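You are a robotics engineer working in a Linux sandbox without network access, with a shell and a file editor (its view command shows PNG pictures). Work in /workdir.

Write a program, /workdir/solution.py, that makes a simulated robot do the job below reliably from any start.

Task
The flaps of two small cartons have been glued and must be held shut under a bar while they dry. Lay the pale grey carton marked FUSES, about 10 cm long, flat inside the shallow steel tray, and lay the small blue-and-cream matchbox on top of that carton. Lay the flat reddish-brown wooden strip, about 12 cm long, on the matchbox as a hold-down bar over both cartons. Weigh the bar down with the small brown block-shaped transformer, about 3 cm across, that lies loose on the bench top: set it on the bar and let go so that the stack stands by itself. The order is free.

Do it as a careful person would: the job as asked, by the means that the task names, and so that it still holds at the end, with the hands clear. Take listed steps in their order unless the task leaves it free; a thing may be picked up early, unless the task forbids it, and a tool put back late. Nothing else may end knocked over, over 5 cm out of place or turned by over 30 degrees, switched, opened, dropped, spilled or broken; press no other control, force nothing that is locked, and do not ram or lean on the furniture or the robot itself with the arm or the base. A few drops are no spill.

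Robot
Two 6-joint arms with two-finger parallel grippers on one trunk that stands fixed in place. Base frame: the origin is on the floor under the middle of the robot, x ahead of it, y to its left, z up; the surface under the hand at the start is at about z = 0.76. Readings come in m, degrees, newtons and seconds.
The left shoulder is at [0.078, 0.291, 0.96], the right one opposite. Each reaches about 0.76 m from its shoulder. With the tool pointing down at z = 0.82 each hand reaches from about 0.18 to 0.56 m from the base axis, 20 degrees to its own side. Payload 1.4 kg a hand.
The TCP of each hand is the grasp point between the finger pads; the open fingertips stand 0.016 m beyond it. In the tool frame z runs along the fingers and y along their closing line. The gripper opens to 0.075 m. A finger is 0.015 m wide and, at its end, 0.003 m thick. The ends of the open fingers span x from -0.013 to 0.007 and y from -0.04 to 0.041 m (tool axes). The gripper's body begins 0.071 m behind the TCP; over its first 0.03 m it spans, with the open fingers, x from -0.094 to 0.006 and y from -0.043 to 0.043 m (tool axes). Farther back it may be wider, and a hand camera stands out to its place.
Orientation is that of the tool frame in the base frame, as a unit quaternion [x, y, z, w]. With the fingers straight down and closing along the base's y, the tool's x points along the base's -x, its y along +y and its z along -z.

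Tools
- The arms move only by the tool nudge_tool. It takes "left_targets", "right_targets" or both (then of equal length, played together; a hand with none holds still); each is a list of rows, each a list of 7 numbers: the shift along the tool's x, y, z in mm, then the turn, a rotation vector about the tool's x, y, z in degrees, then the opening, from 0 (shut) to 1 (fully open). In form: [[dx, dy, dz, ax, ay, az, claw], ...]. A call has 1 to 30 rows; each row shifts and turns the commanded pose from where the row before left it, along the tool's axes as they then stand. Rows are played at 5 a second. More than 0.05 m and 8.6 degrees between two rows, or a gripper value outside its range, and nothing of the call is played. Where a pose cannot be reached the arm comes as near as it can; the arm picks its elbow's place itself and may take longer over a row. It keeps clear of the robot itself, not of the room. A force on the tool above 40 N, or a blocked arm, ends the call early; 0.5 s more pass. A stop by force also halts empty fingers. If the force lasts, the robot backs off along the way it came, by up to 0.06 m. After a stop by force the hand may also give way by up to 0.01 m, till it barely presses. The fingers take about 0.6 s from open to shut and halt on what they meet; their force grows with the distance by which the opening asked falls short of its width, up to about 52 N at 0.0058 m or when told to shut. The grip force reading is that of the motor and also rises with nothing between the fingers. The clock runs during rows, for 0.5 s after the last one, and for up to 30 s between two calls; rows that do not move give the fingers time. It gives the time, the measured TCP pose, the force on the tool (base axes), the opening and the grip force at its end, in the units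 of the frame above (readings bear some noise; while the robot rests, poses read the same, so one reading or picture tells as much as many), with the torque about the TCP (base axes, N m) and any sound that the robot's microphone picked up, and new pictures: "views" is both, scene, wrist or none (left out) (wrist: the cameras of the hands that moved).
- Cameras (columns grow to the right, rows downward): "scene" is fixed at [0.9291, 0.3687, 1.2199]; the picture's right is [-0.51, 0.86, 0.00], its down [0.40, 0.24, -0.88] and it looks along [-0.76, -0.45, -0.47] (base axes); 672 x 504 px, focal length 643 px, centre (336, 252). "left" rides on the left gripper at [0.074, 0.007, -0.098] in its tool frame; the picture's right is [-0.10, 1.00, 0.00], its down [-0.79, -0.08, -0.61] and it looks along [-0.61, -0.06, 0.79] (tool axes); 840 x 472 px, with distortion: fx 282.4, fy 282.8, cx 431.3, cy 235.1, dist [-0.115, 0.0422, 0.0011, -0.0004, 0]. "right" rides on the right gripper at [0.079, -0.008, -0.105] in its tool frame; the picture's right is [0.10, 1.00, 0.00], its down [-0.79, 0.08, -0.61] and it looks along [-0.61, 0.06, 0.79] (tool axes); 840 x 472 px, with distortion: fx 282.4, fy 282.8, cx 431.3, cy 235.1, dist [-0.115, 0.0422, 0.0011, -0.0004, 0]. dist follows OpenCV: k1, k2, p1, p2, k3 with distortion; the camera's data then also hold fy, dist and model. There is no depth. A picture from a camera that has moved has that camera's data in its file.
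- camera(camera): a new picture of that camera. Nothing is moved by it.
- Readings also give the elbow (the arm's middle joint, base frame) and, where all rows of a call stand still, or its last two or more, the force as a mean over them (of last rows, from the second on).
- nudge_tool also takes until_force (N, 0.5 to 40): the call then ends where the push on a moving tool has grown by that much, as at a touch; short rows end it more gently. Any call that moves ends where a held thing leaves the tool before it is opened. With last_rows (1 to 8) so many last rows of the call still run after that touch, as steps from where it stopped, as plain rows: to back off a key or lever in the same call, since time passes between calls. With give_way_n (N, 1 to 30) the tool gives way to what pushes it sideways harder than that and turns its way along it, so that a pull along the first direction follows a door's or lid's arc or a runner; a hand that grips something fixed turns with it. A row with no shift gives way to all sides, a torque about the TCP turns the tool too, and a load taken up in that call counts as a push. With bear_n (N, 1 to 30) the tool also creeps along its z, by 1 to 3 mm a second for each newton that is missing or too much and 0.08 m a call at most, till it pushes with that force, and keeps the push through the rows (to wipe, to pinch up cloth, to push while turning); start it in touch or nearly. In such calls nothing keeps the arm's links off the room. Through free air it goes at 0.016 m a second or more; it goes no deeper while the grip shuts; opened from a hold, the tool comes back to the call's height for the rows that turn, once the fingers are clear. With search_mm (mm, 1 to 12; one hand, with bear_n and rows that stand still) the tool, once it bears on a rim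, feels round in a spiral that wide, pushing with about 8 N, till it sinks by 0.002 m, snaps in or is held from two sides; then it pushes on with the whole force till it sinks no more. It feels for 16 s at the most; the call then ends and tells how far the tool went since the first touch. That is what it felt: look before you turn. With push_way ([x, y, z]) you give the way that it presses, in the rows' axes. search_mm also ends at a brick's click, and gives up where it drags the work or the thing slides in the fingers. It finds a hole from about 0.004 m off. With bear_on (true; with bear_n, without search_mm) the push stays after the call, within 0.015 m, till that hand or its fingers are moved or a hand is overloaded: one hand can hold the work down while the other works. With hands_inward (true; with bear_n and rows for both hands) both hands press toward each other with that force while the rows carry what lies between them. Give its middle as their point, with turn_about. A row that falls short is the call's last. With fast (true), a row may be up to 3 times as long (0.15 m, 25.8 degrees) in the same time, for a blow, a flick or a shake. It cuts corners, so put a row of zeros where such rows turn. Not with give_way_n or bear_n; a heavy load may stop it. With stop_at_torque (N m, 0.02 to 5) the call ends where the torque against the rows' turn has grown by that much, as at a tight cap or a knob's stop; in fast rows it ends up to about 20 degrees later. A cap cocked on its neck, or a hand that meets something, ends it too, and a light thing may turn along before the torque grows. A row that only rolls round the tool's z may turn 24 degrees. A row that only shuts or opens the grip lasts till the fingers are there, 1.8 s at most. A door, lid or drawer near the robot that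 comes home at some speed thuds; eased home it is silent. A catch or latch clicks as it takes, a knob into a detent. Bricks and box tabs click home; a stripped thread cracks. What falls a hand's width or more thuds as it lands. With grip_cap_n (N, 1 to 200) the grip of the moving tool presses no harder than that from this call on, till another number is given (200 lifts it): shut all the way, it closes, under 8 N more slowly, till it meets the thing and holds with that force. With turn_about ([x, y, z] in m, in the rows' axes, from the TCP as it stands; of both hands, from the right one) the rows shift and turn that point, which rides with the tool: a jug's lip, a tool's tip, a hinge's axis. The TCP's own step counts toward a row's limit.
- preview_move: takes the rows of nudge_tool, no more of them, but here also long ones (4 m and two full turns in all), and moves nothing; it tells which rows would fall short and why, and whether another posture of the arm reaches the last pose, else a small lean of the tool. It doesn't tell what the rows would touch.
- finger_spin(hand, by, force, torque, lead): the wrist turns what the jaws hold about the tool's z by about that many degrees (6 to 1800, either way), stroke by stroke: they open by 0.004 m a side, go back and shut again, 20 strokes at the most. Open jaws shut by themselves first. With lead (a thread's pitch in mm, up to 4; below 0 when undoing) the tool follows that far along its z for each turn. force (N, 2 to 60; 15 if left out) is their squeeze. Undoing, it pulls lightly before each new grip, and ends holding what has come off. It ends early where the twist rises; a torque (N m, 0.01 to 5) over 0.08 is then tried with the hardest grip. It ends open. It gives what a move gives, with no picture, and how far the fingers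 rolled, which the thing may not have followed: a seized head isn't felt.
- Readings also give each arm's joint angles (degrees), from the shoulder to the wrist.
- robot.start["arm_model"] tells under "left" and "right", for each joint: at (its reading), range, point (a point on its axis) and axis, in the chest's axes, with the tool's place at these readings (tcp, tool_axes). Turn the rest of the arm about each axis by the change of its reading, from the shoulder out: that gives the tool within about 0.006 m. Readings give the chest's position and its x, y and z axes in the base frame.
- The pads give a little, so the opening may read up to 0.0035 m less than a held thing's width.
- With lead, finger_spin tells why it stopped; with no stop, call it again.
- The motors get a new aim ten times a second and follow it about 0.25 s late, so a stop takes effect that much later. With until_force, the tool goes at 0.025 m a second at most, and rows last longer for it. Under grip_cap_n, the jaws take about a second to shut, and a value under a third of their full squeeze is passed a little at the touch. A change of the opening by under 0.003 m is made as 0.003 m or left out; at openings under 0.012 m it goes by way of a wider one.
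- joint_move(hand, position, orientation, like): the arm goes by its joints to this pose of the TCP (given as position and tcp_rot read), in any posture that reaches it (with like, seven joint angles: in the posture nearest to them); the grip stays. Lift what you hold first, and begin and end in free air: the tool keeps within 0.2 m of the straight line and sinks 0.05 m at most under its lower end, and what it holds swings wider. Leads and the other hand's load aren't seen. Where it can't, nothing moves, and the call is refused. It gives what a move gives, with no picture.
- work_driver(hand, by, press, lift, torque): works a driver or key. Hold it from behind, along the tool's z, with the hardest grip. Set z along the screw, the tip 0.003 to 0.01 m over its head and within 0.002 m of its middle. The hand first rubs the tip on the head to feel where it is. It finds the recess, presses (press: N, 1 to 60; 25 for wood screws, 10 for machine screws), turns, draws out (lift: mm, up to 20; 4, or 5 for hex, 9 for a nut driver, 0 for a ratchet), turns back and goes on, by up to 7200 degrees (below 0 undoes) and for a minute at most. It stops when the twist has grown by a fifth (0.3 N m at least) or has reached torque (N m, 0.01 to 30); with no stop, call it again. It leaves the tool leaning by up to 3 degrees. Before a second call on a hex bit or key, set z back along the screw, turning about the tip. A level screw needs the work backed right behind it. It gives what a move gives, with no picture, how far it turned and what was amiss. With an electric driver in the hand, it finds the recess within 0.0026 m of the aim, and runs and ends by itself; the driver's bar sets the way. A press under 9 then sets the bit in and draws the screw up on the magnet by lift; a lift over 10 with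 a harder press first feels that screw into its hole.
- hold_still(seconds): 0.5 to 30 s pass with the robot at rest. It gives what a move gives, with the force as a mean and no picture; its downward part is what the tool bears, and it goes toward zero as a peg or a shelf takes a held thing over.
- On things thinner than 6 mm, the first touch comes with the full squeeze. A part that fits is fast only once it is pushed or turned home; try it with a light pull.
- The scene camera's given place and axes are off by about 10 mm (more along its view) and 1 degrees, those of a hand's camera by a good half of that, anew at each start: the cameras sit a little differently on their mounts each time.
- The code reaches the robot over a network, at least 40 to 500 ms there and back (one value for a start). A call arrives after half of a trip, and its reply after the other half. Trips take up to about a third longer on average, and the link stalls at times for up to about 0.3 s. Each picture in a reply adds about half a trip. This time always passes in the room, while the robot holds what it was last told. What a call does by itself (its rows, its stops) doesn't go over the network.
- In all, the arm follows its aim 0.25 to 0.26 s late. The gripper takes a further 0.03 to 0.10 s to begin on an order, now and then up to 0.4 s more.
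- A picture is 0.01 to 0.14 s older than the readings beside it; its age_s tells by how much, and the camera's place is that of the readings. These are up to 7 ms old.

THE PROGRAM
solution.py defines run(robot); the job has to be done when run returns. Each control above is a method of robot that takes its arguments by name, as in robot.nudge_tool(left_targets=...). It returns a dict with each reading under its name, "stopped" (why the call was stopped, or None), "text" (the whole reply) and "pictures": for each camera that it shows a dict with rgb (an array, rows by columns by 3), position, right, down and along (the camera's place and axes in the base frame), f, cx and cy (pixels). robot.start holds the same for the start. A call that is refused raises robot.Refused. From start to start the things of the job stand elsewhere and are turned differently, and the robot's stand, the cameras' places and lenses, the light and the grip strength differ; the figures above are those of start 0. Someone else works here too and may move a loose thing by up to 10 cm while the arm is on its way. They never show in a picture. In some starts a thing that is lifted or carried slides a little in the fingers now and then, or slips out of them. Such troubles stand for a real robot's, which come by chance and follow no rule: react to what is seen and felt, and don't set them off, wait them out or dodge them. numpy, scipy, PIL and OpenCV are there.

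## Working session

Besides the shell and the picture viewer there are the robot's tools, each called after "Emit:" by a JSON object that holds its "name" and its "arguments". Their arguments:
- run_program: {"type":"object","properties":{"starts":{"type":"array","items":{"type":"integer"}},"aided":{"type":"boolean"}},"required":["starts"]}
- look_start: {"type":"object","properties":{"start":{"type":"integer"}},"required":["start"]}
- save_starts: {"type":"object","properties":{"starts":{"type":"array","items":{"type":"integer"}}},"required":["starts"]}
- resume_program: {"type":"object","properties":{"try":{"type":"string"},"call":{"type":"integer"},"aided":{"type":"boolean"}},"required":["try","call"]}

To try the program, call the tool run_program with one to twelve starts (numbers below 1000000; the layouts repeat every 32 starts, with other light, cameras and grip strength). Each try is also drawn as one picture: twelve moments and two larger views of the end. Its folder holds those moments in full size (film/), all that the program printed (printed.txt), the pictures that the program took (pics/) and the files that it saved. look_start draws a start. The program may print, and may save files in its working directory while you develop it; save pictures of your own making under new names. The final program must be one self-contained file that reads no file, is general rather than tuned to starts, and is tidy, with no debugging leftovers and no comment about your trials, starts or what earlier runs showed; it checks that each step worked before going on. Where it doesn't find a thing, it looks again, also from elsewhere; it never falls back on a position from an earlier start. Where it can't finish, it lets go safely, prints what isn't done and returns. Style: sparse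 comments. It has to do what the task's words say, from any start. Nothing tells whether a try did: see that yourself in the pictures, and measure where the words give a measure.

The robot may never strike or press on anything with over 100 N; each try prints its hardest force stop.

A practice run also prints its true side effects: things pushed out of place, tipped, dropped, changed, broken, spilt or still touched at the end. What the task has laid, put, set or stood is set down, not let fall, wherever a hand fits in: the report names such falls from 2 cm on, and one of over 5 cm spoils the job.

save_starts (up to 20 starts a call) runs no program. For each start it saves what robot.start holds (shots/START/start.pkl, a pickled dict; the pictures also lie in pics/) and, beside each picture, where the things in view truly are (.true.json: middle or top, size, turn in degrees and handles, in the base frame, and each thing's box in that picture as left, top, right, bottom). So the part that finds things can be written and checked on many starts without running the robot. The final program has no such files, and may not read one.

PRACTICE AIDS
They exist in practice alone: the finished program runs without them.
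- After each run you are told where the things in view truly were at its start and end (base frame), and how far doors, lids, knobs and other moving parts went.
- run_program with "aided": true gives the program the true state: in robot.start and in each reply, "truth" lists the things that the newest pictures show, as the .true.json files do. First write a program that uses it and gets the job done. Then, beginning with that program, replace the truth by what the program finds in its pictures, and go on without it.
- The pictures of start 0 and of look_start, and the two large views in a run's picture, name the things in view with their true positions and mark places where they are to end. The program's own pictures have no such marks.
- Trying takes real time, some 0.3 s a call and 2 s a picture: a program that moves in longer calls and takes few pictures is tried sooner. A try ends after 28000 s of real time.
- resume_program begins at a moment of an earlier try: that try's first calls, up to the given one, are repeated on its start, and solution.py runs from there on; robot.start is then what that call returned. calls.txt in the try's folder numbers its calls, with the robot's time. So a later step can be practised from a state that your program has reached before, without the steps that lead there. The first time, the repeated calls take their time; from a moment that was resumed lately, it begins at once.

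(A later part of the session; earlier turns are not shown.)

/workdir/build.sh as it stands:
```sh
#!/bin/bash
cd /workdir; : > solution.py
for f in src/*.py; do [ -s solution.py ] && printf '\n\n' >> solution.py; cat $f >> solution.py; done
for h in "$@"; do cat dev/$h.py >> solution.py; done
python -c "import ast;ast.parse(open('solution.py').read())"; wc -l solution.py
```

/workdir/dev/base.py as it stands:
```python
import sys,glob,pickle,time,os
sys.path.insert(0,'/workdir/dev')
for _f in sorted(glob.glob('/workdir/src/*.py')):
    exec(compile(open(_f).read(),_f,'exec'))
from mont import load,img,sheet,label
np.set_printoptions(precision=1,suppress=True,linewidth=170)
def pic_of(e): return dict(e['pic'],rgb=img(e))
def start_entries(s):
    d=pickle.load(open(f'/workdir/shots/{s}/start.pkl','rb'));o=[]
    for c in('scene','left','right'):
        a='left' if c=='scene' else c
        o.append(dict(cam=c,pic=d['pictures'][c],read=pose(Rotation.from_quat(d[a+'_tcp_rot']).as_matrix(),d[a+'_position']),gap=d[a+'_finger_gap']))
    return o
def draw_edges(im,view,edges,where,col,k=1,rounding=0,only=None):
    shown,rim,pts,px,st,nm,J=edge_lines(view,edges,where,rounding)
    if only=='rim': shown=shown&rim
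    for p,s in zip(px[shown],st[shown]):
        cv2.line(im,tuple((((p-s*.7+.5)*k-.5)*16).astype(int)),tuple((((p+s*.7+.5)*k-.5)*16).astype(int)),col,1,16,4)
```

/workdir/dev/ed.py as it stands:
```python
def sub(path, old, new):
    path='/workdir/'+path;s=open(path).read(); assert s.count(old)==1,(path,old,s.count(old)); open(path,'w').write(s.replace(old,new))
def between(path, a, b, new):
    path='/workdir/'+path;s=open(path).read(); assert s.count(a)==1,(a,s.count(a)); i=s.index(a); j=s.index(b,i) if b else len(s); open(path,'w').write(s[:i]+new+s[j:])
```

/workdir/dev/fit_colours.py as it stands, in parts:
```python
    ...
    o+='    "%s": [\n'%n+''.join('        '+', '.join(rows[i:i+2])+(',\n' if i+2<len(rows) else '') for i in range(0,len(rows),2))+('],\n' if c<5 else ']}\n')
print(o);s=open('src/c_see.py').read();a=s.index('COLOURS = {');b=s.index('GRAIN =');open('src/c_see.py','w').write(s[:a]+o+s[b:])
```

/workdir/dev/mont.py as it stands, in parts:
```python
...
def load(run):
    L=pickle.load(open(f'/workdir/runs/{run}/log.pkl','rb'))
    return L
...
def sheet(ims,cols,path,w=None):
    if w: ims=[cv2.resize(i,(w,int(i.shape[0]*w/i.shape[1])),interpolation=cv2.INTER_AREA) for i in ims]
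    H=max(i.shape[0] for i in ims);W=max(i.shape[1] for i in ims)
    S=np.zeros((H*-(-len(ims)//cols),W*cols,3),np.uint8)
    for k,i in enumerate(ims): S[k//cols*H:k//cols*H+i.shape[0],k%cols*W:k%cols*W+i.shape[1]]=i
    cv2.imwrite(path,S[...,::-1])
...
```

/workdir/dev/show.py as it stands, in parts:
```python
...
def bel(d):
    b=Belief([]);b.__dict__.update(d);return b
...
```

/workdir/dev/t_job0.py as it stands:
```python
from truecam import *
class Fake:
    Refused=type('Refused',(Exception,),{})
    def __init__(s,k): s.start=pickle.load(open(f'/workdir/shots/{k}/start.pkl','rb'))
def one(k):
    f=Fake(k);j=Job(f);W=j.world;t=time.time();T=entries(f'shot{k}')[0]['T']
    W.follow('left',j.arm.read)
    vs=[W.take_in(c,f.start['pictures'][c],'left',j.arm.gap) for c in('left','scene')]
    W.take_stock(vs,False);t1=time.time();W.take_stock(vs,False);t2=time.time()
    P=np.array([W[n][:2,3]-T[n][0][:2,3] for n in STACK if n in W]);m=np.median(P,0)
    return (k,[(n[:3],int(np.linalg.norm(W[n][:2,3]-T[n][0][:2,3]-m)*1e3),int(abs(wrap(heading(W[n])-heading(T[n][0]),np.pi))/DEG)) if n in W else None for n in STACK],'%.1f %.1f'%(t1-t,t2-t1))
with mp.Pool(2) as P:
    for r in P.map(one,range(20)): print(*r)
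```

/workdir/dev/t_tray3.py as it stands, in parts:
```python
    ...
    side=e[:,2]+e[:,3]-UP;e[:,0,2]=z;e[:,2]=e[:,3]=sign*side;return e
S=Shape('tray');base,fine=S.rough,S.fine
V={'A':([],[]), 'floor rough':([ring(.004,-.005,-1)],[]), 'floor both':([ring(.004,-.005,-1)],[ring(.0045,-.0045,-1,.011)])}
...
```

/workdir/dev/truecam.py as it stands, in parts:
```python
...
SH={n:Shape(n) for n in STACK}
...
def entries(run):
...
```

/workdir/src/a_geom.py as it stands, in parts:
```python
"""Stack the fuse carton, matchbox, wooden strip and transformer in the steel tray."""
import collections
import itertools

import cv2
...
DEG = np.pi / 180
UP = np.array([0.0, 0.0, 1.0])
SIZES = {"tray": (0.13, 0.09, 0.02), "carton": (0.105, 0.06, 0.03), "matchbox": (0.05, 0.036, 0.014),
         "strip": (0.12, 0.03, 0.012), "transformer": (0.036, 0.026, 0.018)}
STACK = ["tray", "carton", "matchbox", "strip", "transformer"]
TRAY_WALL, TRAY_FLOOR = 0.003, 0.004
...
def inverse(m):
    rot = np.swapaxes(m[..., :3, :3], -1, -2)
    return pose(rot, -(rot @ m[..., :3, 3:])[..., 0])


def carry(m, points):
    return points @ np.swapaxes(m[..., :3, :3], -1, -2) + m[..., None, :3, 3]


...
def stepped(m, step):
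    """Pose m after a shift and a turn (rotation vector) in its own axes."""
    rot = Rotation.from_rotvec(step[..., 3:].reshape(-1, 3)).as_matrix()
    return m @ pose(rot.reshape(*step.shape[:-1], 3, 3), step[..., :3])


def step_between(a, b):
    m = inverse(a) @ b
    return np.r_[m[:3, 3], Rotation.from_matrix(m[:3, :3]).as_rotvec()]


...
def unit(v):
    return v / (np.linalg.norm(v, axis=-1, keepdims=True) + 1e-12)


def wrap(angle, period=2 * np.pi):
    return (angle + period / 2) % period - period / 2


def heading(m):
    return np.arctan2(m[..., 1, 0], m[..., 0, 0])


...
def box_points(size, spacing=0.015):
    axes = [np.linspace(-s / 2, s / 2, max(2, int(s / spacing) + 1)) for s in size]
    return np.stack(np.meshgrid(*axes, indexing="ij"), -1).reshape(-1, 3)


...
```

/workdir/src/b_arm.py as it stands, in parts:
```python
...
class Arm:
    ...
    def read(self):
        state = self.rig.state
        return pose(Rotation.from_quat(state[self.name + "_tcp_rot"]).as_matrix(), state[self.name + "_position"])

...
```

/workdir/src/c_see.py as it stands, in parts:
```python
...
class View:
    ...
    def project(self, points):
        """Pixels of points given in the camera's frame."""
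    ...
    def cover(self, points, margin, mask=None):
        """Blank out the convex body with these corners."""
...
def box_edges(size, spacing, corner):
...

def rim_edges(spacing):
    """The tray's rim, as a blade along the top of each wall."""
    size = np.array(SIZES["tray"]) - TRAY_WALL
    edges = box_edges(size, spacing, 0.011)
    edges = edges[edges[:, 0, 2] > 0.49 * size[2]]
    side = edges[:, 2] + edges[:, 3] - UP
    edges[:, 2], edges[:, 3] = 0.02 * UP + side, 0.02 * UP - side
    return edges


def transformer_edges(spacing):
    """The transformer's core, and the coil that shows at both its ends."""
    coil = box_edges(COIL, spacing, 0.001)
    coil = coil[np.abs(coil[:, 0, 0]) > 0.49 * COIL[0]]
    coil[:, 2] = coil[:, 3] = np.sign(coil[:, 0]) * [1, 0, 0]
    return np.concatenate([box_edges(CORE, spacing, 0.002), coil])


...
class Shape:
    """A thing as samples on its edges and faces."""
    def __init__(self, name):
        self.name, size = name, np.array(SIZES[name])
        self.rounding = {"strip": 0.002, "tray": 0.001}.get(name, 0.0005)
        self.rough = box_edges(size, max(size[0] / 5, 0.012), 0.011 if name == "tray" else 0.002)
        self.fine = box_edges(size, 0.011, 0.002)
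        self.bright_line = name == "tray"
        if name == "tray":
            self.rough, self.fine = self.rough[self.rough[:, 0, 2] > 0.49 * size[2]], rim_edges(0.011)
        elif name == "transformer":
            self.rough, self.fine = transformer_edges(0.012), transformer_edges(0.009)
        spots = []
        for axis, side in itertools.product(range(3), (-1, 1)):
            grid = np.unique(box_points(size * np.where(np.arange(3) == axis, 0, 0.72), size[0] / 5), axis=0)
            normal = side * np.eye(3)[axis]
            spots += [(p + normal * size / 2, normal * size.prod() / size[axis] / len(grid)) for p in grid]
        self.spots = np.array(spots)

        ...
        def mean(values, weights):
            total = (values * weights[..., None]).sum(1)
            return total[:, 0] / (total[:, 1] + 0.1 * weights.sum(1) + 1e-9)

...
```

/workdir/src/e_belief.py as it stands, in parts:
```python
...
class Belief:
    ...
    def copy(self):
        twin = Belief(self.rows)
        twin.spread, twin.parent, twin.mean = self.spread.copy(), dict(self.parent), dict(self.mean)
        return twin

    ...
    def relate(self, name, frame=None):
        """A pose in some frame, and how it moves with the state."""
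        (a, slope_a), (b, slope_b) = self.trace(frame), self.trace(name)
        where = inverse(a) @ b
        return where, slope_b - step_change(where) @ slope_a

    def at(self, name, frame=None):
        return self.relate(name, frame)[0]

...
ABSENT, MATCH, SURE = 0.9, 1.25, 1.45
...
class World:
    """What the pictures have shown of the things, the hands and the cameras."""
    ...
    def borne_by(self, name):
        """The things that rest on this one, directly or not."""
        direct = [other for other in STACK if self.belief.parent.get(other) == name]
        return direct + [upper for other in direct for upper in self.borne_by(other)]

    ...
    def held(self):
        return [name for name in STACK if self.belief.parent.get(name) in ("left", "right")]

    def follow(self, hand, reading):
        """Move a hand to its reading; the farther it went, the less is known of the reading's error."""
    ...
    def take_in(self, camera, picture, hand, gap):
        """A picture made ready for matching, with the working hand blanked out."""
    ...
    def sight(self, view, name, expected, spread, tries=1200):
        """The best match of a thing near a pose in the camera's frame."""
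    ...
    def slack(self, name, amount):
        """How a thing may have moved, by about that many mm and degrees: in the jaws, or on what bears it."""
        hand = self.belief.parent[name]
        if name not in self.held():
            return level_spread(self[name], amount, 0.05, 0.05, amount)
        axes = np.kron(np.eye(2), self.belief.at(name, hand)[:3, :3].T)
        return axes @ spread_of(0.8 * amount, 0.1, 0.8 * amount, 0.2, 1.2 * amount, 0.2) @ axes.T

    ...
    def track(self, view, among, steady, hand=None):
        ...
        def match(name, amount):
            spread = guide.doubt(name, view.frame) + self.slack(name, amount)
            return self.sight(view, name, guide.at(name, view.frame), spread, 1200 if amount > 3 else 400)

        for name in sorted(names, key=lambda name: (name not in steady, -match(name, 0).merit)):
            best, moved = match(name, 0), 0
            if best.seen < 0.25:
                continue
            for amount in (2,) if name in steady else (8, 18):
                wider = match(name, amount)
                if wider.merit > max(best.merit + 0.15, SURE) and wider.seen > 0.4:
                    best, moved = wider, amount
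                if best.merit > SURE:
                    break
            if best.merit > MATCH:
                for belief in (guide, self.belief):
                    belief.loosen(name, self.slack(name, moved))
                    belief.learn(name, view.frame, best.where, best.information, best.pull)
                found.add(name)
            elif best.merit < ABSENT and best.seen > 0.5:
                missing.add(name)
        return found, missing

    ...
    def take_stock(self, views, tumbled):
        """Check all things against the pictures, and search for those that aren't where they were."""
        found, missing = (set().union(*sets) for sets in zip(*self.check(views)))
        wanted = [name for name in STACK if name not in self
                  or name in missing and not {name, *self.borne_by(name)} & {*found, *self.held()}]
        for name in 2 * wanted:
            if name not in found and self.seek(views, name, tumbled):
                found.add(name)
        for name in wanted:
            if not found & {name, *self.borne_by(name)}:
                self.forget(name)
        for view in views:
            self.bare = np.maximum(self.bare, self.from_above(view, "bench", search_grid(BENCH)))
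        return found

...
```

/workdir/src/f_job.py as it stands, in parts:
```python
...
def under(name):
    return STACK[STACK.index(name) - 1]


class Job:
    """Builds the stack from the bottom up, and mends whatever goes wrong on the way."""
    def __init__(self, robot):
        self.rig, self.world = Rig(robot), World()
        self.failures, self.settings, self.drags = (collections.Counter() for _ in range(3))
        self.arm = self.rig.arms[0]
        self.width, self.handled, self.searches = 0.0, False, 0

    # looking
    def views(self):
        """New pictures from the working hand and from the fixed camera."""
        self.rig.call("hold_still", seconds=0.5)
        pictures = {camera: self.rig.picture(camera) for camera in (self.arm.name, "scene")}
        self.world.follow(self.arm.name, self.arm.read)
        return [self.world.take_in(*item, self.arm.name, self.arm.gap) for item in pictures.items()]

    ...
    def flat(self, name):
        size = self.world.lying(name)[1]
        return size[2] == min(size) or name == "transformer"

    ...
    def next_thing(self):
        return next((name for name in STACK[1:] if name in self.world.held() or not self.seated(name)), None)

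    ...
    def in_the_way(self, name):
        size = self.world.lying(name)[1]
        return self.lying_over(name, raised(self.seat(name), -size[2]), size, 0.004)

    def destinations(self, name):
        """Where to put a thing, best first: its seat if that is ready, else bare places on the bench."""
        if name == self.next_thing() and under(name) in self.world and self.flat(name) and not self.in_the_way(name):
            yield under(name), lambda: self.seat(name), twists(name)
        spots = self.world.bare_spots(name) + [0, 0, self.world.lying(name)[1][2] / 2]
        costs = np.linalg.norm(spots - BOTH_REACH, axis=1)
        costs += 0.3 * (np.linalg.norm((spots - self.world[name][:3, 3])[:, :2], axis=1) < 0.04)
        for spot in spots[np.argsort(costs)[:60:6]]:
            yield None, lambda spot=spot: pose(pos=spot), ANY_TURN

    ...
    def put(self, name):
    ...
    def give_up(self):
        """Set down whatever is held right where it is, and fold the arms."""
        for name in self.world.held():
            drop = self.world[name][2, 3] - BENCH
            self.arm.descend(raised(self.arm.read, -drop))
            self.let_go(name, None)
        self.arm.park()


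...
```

```bash
cd /workdir/dev; export OMP_NUM_THREADS=1 OPENBLAS_NUM_THREADS=1; PYTHONPATH=. python - <<'EOF'
from ed import *
between('src/c_see.py','def rim_edges(spacing):','def transformer_edges','''def tray_edges(spacing, thin):
    """The tray's rim, as a thin blade or as the top of a box, and the line round its floor."""
    rings = []
    for inset in (TRAY_WALL * thin, 3 * TRAY_WALL):
        edges = box_edges(np.array(SIZES["tray"]) - [inset, inset, TRAY_WALL * thin], spacing, 0.011)
        rings.append(edges[edges[:, 0, 2] > 0.98 * edges[:, 0, 2].max()])
    rim, floor = rings
    if thin:
        side = rim[:, 2] + rim[:, 3] - UP
        rim[:, 2], rim[:, 3] = 0.02 * UP + side, 0.02 * UP - side
    floor[:, 0, 2] = TRAY_FLOOR + 0.001 - SIZES["tray"][2] / 2
    floor[:, 2] = floor[:, 3] = UP - floor[:, 2] - floor[:, 3]
    return np.concatenate(rings)


''')
sub('src/c_see.py','''        self.rough = box_edges(size, max(size[0] / 5, 0.012), 0.011 if name == "tray" else 0.002)
        self.fine = box_edges(size, 0.011, 0.002)
        self.bright_line = name == "tray"
        if name == "tray":
            self.rough, self.fine = self.rough[self.rough[:, 0, 2] > 0.49 * size[2]], rim_edges(0.011)
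        elif name == "transformer":
            self.rough, self.fine = transformer_edges(0.012), transformer_edges(0.009)
''','''        self.bright_line = name == "tray"
        if name == "tray":
            self.rough, self.fine = tray_edges(0.026, False), tray_edges(0.011, True)
        elif name == "transformer":
            self.rough, self.fine = transformer_edges(0.012), transformer_edges(0.009)
        else:
            self.rough, self.fine = (box_edges(size, spacing, 0.002) for spacing in (max(size[0] / 5, 0.012), 0.011))
''')
sub('src/e_belief.py','''            for amount in (2,) if name in steady else (8, 18):
                wider = match(name, amount)
                if wider.merit > max(best.merit + 0.15, SURE) and wider.seen > 0.4:
                    best, moved = wider, amount
                if best.merit > SURE:
                    break
''','''            for amount in (2, 18) if name in steady else (8, 18):
                wider = match(name, amount)
                jump = np.linalg.norm((wider.where - best.where)[:3, 3])
                enough = SURE + 0.3 * (name in steady and amount > 2)
                if wider.merit > max(best.merit + 0.1 + 12 * jump, enough) and wider.seen > 0.4:
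                    best, moved = wider, amount
                if best.merit > (MATCH if name in steady else SURE):
                    break
''')
sub('src/e_belief.py','''        wanted = [name for name in STACK if name not in self
                  or name in missing and not {name, *self.borne_by(name)} & {*found, *self.held()}]
''','''        found -= {name for name in missing if not self.belief.parent[name] and not self.borne_by(name)}
        # The tray matches least clearly, so it waits till the other things have fixed the cameras.
        wanted = [name for name in STACK[1:] + STACK[:1] if name not in self
                  or name in missing and not {name, *self.borne_by(name)} & {*found, *self.held()}]
''')
sub('src/f_job.py','''        self.width, self.handled, self.searches = 0.0, False, 0
''','''        self.width, self.searches = 0.0, 0
        self.handled = self.quitting = False
''')
sub('src/f_job.py','''        if name == self.next_thing() and under(name) in self.world and self.flat(name) and not self.in_the_way(name):
''','''        due = name == self.next_thing() and under(name) in self.world and not self.quitting
        if due and self.flat(name) and not self.in_the_way(name):
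''')
sub('src/f_job.py','''        """Set down whatever is held right where it is, and fold the arms."""
        for name in self.world.held():
            drop''','''        """Set down whatever is held, on a bare place or else right where it is, and fold the arms."""
        self.quitting = True
        with contextlib.suppress(Upset, Unfinished, self.rig.robot.Refused):
            for name in self.world.held():
                self.put(name)
        for name in self.world.held():
            drop''')
sub('src/a_geom.py','import collections\n','import collections\nimport contextlib\n')
EOF
cat > t_wtray.py <<'EOF'
# tray merit in wrist views: logged against now
from show import *
import multiprocessing as mp
cv2.setNumThreads(1)
N=Shape('tray')
def one(run):
    L=load(run);o=[]
    for i,e in enumerate(L):
        if i%6 or 'found' not in e or 'tray' not in e['found'][0]: continue
        W=World();W.finger_fits.update(left=9,right=9);W.belief=bel(e['after']).copy();W.casts[e['cam']]=list(e['casts'][:-1])
        v=W.take_in(e['cam'],pic_of(e),e['hand'],e['gap'])
        for n in W.held(): v.cover(carry(W.belief.at(n,v.frame),box_points(SIZES[n],1)),3)
        w=W.belief.at('tray',v.frame);r=[]
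        for k in(0,1):
            s=W.shapes['tray'];s.rough,s.fine=[x if k else x[x[:,0,2]>0] for x in(N.rough,N.fine)]
            q=W.sight(v,'tray',w,W.slack('tray',1),400);r+=[q.merit,q.seen,np.linalg.norm((q.where-w)[:3,3])*1e3]
        o.append(r+[W.belief.parent.get('carton')=='tray'])
    return o
with mp.Pool(2) as P: A=np.array(sum(P.map(one,[r[14:] for r in sorted(glob.glob('/workdir/runs/01[89]_*'))]),[]))
np.set_printoptions(precision=2)
for c in(0,1):
    a=A[A[:,6]==c];print(c,len(a),*[np.percentile(a[:,j],[2,10,50,95]) for j in range(6)],sep='\n  ')
EOF
python t_wtray.py; python t_job0.py
```

```text
0
  45
  [1.28 1.38 1.75 1.95]
  [0.31 0.37 0.57 1.  ]
  [0.07 0.1  0.36 1.1 ]
  [1.23 1.26 1.57 1.83]
  [0.27 0.3  0.44 1.  ]
  [0.07 0.13 0.36 1.45]
1
  169
  [1.28 1.39 1.66 2.03]
  [0.29 0.4  0.6  0.84]
  [0.1  0.23 0.58 1.85]
  [1.15 1.27 1.51 1.88]
  [0.22 0.31 0.48 0.78]
  [0.11 0.22 0.67 2.08]
0 [('tra', 0, 1), ('car', 5, 0), ('mat', 5, 1), ('str', 2, 0), ('tra', 2, 0)] 7.2 2.8
1 [('tra', 2, 0), ('car', 0, 0), ('mat', 1, 0), ('str', 0, 0), ('tra', 2, 0)] 7.8 2.1
2 [('tra', 1, 0), ('car', 0, 0), ('mat', 0, 0), ('str', 2, 0), ('tra', 3, 0)] 8.0 2.4
3 [('tra', 0, 0), ('car', 2, 0), ('mat', 0, 0), ('str', 0, 0), ('tra', 0, 0)] 7.1 2.5
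4 [('tra', 0, 0), ('car', 1, 0), ('mat', 2, 0), ('str', 0, 0), ('tra', 1, 0)] 8.5 2.9
5 [('tra', 1, 0), ('car', 0, 0), ('mat', 0, 0), ('str', 2, 0), ('tra', 2, 0)] 7.3 3.2
6 [('tra', 2, 1), ('car', 0, 0), ('mat', 1, 0), ('str', 0, 0), ('tra', 1, 1)] 7.3 2.3
7 [('tra', 1, 0), ('car', 0, 0), ('mat', 0, 0), ('str', 0, 0), ('tra', 1, 1)] 7.6 3.1
8 [('tra', 1, 0), ('car', 2, 0), ('mat', 3, 0), ('str', 0, 1), ('tra', 3, 0)] 7.6 2.9
9 [('tra', 1, 0), ('car', 0, 0), ('mat', 0, 0), ('str', 0, 0), ('tra', 1, 1)] 7.1 2.8
10 [('tra', 1, 0), ('car', 3, 1), ('mat', 2, 1), ('str', 0, 0), ('tra', 2, 0)] 7.2 2.2
11 [('tra', 6, 3), ('car', 10, 1), ('mat', 3, 1), ('str', 8, 3), ('tra', 8, 0)] 7.2 2.6
12 [('tra', 1, 1), ('car', 2, 0), ('mat', 1, 0), ('str', 1, 0), ('tra', 1, 0)] 7.0 2.4
13 [('tra', 1, 0), ('car', 0, 0), ('mat', 0, 0), ('str', 0, 0), ('tra', 1, 0)] 6.7 2.4
14 [('tra', 1, 0), ('car', 5, 0), ('mat', 3, 1), ('str', 0, 1), ('tra', 4, 0)] 8.6 3.0
15 [('tra', 0, 0), ('car', 2, 0), ('mat', 1, 1), ('str', 2, 1), ('tra', 3, 0)] 7.0 2.5
16 [('tra', 4, 0), ('car', 6, 1), ('mat', 3, 1), ('str', 0, 2), ('tra', 4, 0)] 6.4 2.3
17 [('tra', 1, 0), ('car', 1, 0), ('mat', 0, 0), ('str', 1, 0), ('tra', 0, 0)] 8.2 2.6
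18 [('tra', 21, 0), ('car', 5, 0), ('mat', 2, 1), ('str', 0, 0), ('tra', 2, 1)] 6.9 3.5
19 [('tra', 5, 1), ('car', 2, 0), ('mat', 2, 0), ('str', 3, 0), ('tra', 3, 0)] 7.0 1.8
```

```bash
cd /workdir/dev; export OMP_NUM_THREADS=1 OPENBLAS_NUM_THREADS=1; cat > t_18.py <<'EOF'
from truecam import *
class Fake:
    Refused=type('Refused',(Exception,),{})
    def __init__(s,k): s.start=pickle.load(open(f'/workdir/shots/{k}/start.pkl','rb'))
k=int(sys.argv[1])
f=Fake(k);j=Job(f);W=j.world;T=entries(f'shot{k}')[0]['T']
W.follow('left',j.arm.read)
vs=[W.take_in(c,f.start['pictures'][c],'left',j.arm.gap) for c in('left','scene')]
old=World.sight
def sight(s,v,n,*a):
    r=old(s,v,n,*a)
    if n=='tray' and r.merit>1.1 and r.seen>.3:
        w=s[v.frame]@r.where;print(v.frame[0],'%.2f seen %.2f'%(r.merit,r.seen),w[:3,3]*1e3,'%.0f'%(wrap(heading(w),np.pi)/DEG))
    return r
World.sight=sight
for _ in range(2):
    W.take_stock(vs,False);print([(n,(W[n]-T[n][0])[:3,3]*1e3) for n in STACK if n in W])
ims=[]
for c,v in zip(('left','scene'),vs):
    im=cv2.resize(f.start['pictures'][c]['rgb'],None,fx=2,fy=2)
    for n in STACK:
        if n in W: draw_edges(im,v,SH[n].fine,W.belief.at(n,v.frame),(0,255,0),2)
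    p=v.project(W.belief.at('tray',v.frame)[:3,3])*2;ims.append(cv2.getRectSubPix(im,(640,440),(float(p[0]),float(p[1]))))
sheet(ims,2,'../out/a.png')
EOF
python t_18.py 18
```

```text
l 1.25 seen 0.41 [ 503.5 -120.1  770.6] 59
l 1.60 seen 0.39 [ 507.9 -120.9  770.8] 51
s 1.92 seen 1.00 [ 512.9 -121.9  769.9] 51
s 1.12 seen 1.00 [306.8  23.5 771.4] 38
s 1.16 seen 1.00 [308.9  28.5 773. ] 37
[('tray', array([-173.7,   91.6,   -0. ])), ('carton', array([-6.9,  8.7,  0. ])), ('matchbox', array([-5.9,  8.4, -0. ])), ('strip', array([-2.9,  8.4,  0. ])), ('transformer', array([-0.4,  7.7,  0. ]))]
s 1.14 seen 1.00 [291.3  18.3 770.3] 40
s 1.95 seen 1.00 [ 494.8 -125.3  770.3] 50
s 1.91 seen 1.00 [ 494.8 -125.2  770.2] 49
s 1.16 seen 1.00 [291.2  23.1 771.5] 42
s 1.13 seen 0.59 [144.4 171.4 768.6] 8
[('tray', array([ 5.1, 25.7, -0. ])), ('carton', array([-7. ,  5.4,  0. ])), ('matchbox', array([-4.4,  5.3, -0. ])), ('strip', array([-2. ,  4.6,  0. ])), ('transformer', array([-0. ,  3.6,  0. ]))]
```

View /workdir/out/a.png

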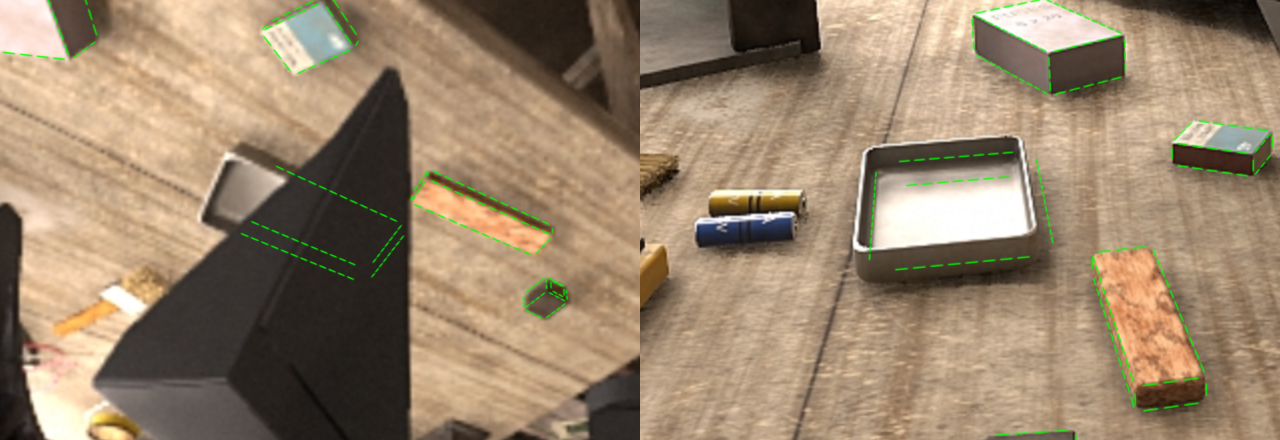

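```bash
cd /workdir/dev; export OMP_NUM_THREADS=1 OPENBLAS_NUM_THREADS=1; sed 's/^World.sight=sight/ol=Belief.learn\ndef learn(s,n,f,w,*a):\n    b=step_between(w,s.at(n,f));ol(s,n,f,w,*a);k=np.repeat([1e3,1\/DEG],3)\n    if n=="tray": print(f,"before",b*k,"after",step_between(w,s.at(n,f))*k)\nBelief.learn=learn/' t_18.py > t_18b.py; python t_18b.py 18 | cut -c1-200
```

```text
left camera before [ 42.4   3.4  -0.6   0.   -0.8 128.7] after [  68.2 -178.3   -3.8    0.8   -0.5    2.1]
scene camera before [ 50.3  -1.5   0.3  -0.1  -0.5 129.1] after [  47.8 -183.2   -0.8    0.2   -0.1    0. ]
[('tray', array([-173.7,   91.6,   -0. ])), ('carton', array([-6.9,  8.7,  0. ])), ('matchbox', array([-5.9,  8.4, -0. ])), ('strip', array([-2.9,  8.4,  0. ])), ('transformer', array([-0.4,  7.7,  0.
scene camera before [-49.4  -1.6  -0.3  -0.1  -0.1 -49.6] after [18.2  6.  -0.9  0.1  0.  -0. ]
[('tray', array([ 5.1, 25.7, -0. ])), ('carton', array([-7. ,  5.4,  0. ])), ('matchbox', array([-4.4,  5.3, -0. ])), ('strip', array([-2. ,  4.6,  0. ])), ('transformer', array([-0. ,  3.6,  0. ]))]
```

```bash
cd /workdir/dev; export OMP_NUM_THREADS=1 OPENBLAS_NUM_THREADS=1; PYTHONPATH=. python - <<'EOF'
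from ed import *
between('src/e_belief.py','        before, step = dict(self.mean), np.zeros(len(self.spread))\n','    def wander','''        before, step, renamed = dict(self.mean), np.zeros(len(self.spread)), np.eye(len(self.spread))
        shift = slice(self.rows[name].start, self.rows[name].start + 3)
        for _ in range(3):
            now, slope = self.relate(name, frame)
            slope[:3] = (inverse(where) @ now)[:3, :3] @ slope[:3]
            slope = slope @ renamed
            cross = self.spread @ slope.T
            gain = cross @ np.linalg.inv(np.eye(6) + information @ slope @ cross)
            step = gain @ (pull - information @ (step_between(where, now) - slope @ step))
            for key in before.keys() & self.rows.keys():
                self.mean[key] = stepped(before[key], step[self.rows[key]])
            renamed[shift, shift] = (inverse(self.mean[name]) @ before[name])[:3, :3]
        spread = renamed @ (self.spread - gain @ information @ cross.T) @ renamed.T
        self.spread = (spread + spread.T) / 2

''')
EOF
python t_18b.py 18 | cut -c1-200; python t_job0.py
```

```text
scene camera before [-52.6  -3.5  -0.9  -0.2   0.1 -50.6] after [-4.1 -0.3 -1.5  0.2  0.2 -0.1]
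left camera before [ 0.8 -1.8 -0.2  0.1  0.  -0.5] after [ 0.  -0.5 -0.1  0.1  0.  -0.2]
[('tray', array([14.4,  9.7, -0. ])), ('carton', array([14. ,  4.9,  0. ])), ('matchbox', array([13.7,  6.4, -0. ])), ('strip', array([14.9,  8.6,  0. ])), ('transformer', array([16.4,  9.2,  0. ]))]
scene camera before [-0.6  0.9  0.4 -0.1 -0.   0.6] after [-0.2  0.   0.  -0.   0.  -0. ]
scene camera before [-0.6  0.9  0.4 -0.1 -0.   0.6] after [-0.2  0.   0.  -0.   0.  -0. ]
left camera before [ 2.2  1.8  0.1  0.6  0.2 -0.4] after [ 1.3  1.  -0.2  0.5  0.2 -0.4]
left camera before [ 0.  -0.2  0.1  0.   0.   0.1] after [ 0.  -0.1  0.  -0.  -0.   0. ]
left camera before [ 0.9  1.2  1.1  0.2 -0.1  0.1] after [ 0.3  1.4  1.2  0.2 -0.1  0.1]
[('tray', array([14.4,  9.5, -0. ])), ('carton', array([13.1,  5.4,  0. ])), ('matchbox', array([12.3,  5.7, -0. ])), ('strip', array([13.6,  8.1,  0. ])), ('transformer', array([14.8,  8.9,  0. ]))]
0 [('tra', 0, 1), ('car', 3, 1), ('mat', 3, 1), ('str', 5, 0), ('tra', 4, 0)] 6.6 2.5
1 [('tra', 1, 0), ('car', 0, 0), ('mat', 1, 0), ('str', 0, 0), ('tra', 1, 0)] 6.4 1.9
2 [('tra', 2, 0), ('car', 0, 0), ('mat', 0, 0), ('str', 0, 0), ('tra', 0, 0)] 7.7 2.6
3 [('tra', 0, 0), ('car', 3, 0), ('mat', 1, 0), ('str', 1, 0), ('tra', 1, 0)] 7.3 2.3
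4 [('tra', 1, 0), ('car', 1, 0), ('mat', 3, 0), ('str', 0, 0), ('tra', 1, 1)] 6.5 2.8
5 [('tra', 1, 0), ('car', 0, 0), ('mat', 0, 0), ('str', 1, 0), ('tra', 1, 0)] 7.2 3.0
6 [('tra', 1, 1), ('car', 0, 0), ('mat', 1, 0), ('str', 0, 0), ('tra', 2, 1)] 8.0 2.2
7 [('tra', 2, 0), ('car', 1, 0), ('mat', 0, 0), ('str', 0, 0), ('tra', 0, 0)] 8.1 2.9
8 [('tra', 0, 1), ('car', 0, 0), ('mat', 0, 0), ('str', 0, 0), ('tra', 1, 0)] 7.5 2.9
9 [('tra', 0, 0), ('car', 1, 0), ('mat', 0, 0), ('str', 1, 0), ('tra', 2, 0)] 7.5 3.1
10 [('tra', 1, 0), ('car', 2, 0), ('mat', 2, 1), ('str', 0, 0), ('tra', 1, 0)] 8.0 2.2
11 [('tra', 1, 2), ('car', 7, 0), ('mat', 2, 0), ('str', 5, 1), ('tra', 4, 2)] 7.5 2.7
12 [('tra', 1, 1), ('car', 2, 0), ('mat', 1, 0), ('str', 0, 0), ('tra', 1, 0)] 7.5 2.5
13 [('tra', 1, 0), ('car', 0, 0), ('mat', 0, 0), ('str', 0, 0), ('tra', 0, 0)] 7.2 2.6
14 [('tra', 0, 0), ('car', 3, 0), ('mat', 2, 0), ('str', 0, 0), ('tra', 2, 0)] 8.3 3.1
15 [('tra', 0, 0), ('car', 0, 0), ('mat', 0, 0), ('str', 0, 0), ('tra', 2, 1)] 7.5 2.7
16 [('tra', 3, 0), ('car', 4, 0), ('mat', 2, 1), ('str', 0, 1), ('tra', 3, 1)] 7.8 2.7
17 [('tra', 1, 0), ('car', 0, 0), ('mat', 0, 0), ('str', 1, 0), ('tra', 0, 0)] 8.6 2.9
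18 [('tra', 1, 0), ('car', 2, 0), ('mat', 2, 0), ('str', 0, 0), ('tra', 1, 0)] 7.0 2.5
19 [('tra', 1, 1), ('car', 2, 0), ('mat', 1, 0), ('str', 3, 0), ('tra', 3, 0)] 7.8 2.3
```

```bash
cd /workdir/dev; export OMP_NUM_THREADS=1 OPENBLAS_NUM_THREADS=1; PYTHONPATH=. python - <<'EOF'
from ed import *
sub('src/c_see.py','''    """The tray's rim, as a thin blade or as the top of a box, and the line round its floor."""''','''    """The tray's rim, as a thin blade or as the top of a box, and the line round its floor for flat views."""''')
sub('src/c_see.py','floor[:, 2] = floor[:, 3] = UP - floor[:, 2] - floor[:, 3]','floor[:, 2] = floor[:, 3] = unit(-floor[:, 2] - floor[:, 3])')
EOF
python t_wtray.py | head -16
python - <<'EOF'
s=open('t_tray3.py').read()
i=s.index("S=Shape('tray')");j=s.index('def one')
s=s[:i]+"S=Shape('tray');base,fine=[x[x[:,0,2]>0] for x in (S.rough,S.fine)]\nV={'A':([],[]),'now':tuple([x[x[:,0,2]<0]] for x in (S.rough,S.fine))}\n"+s[j:]
open('t_tray3.py','w').write(s)
EOF
python t_tray3.py; python t_tray3.py 66
```

```text
0
  45
  [1.28 1.38 1.75 1.95]
  [0.31 0.37 0.57 1.  ]
  [0.07 0.1  0.36 1.1 ]
  [1.28 1.36 1.69 1.95]
  [0.27 0.35 0.49 1.  ]
  [0.07 0.14 0.37 1.37]
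1
  169
  [1.28 1.39 1.66 2.03]
  [0.29 0.4  0.6  0.84]
  [0.1  0.23 0.58 1.85]
  [1.3  1.39 1.64 2.02]
  [0.21 0.3  0.56 0.81]
  [0.12 0.22 0.58 1.79]
True A true [1.19 1.94 2.18] false [1.3  1.52 1.72] margin [-0.22  0.59  0.69  0.87] off [-0.52  0.59  1.56]
True now true [1.23 1.86 2.06] false [1.14 1.35 1.44] margin [0.11 0.66 0.72 0.91] off [-0.31  0.73  1.74]
False A true [1.59 1.8  2.09] false [1.3  1.47 1.75] margin [0.06 0.32 0.62 0.85] off [-0.83  0.42  1.37]
False now true [1.58 1.77 2.03] false [1.15 1.38 1.75] margin [0.06 0.34 0.68 0.86] off [-0.96  0.64  1.86]
1 [1.19 1.42] [1.23 1.13] 1.0
3 [1.17 1.43] [1.24 1.11] 1.0
13 [1.24 1.48] [1.34 1.17] 1.0
15 [1.54 1.6 ] [1.52 1.49] 0.17
17 [1.78 2.03] [1.78 2.  ] 0.54
19 [1.78 1.51] [1.77 1.21] 0.62
23 [1.62 2.05] [1.62 2.03] 0.13
25 [1.89 2.04] [1.89 2.02] 0.54
27 [1.84 1.54] [1.84 1.23] 0.62
31 [1.68 1.99] [1.67 1.88] 0.13
33 [1.62 2.09] [1.62 2.06] 0.15
```

```bash
cd /workdir; ./build.sh hook
```

```text
1732 solution.py
```

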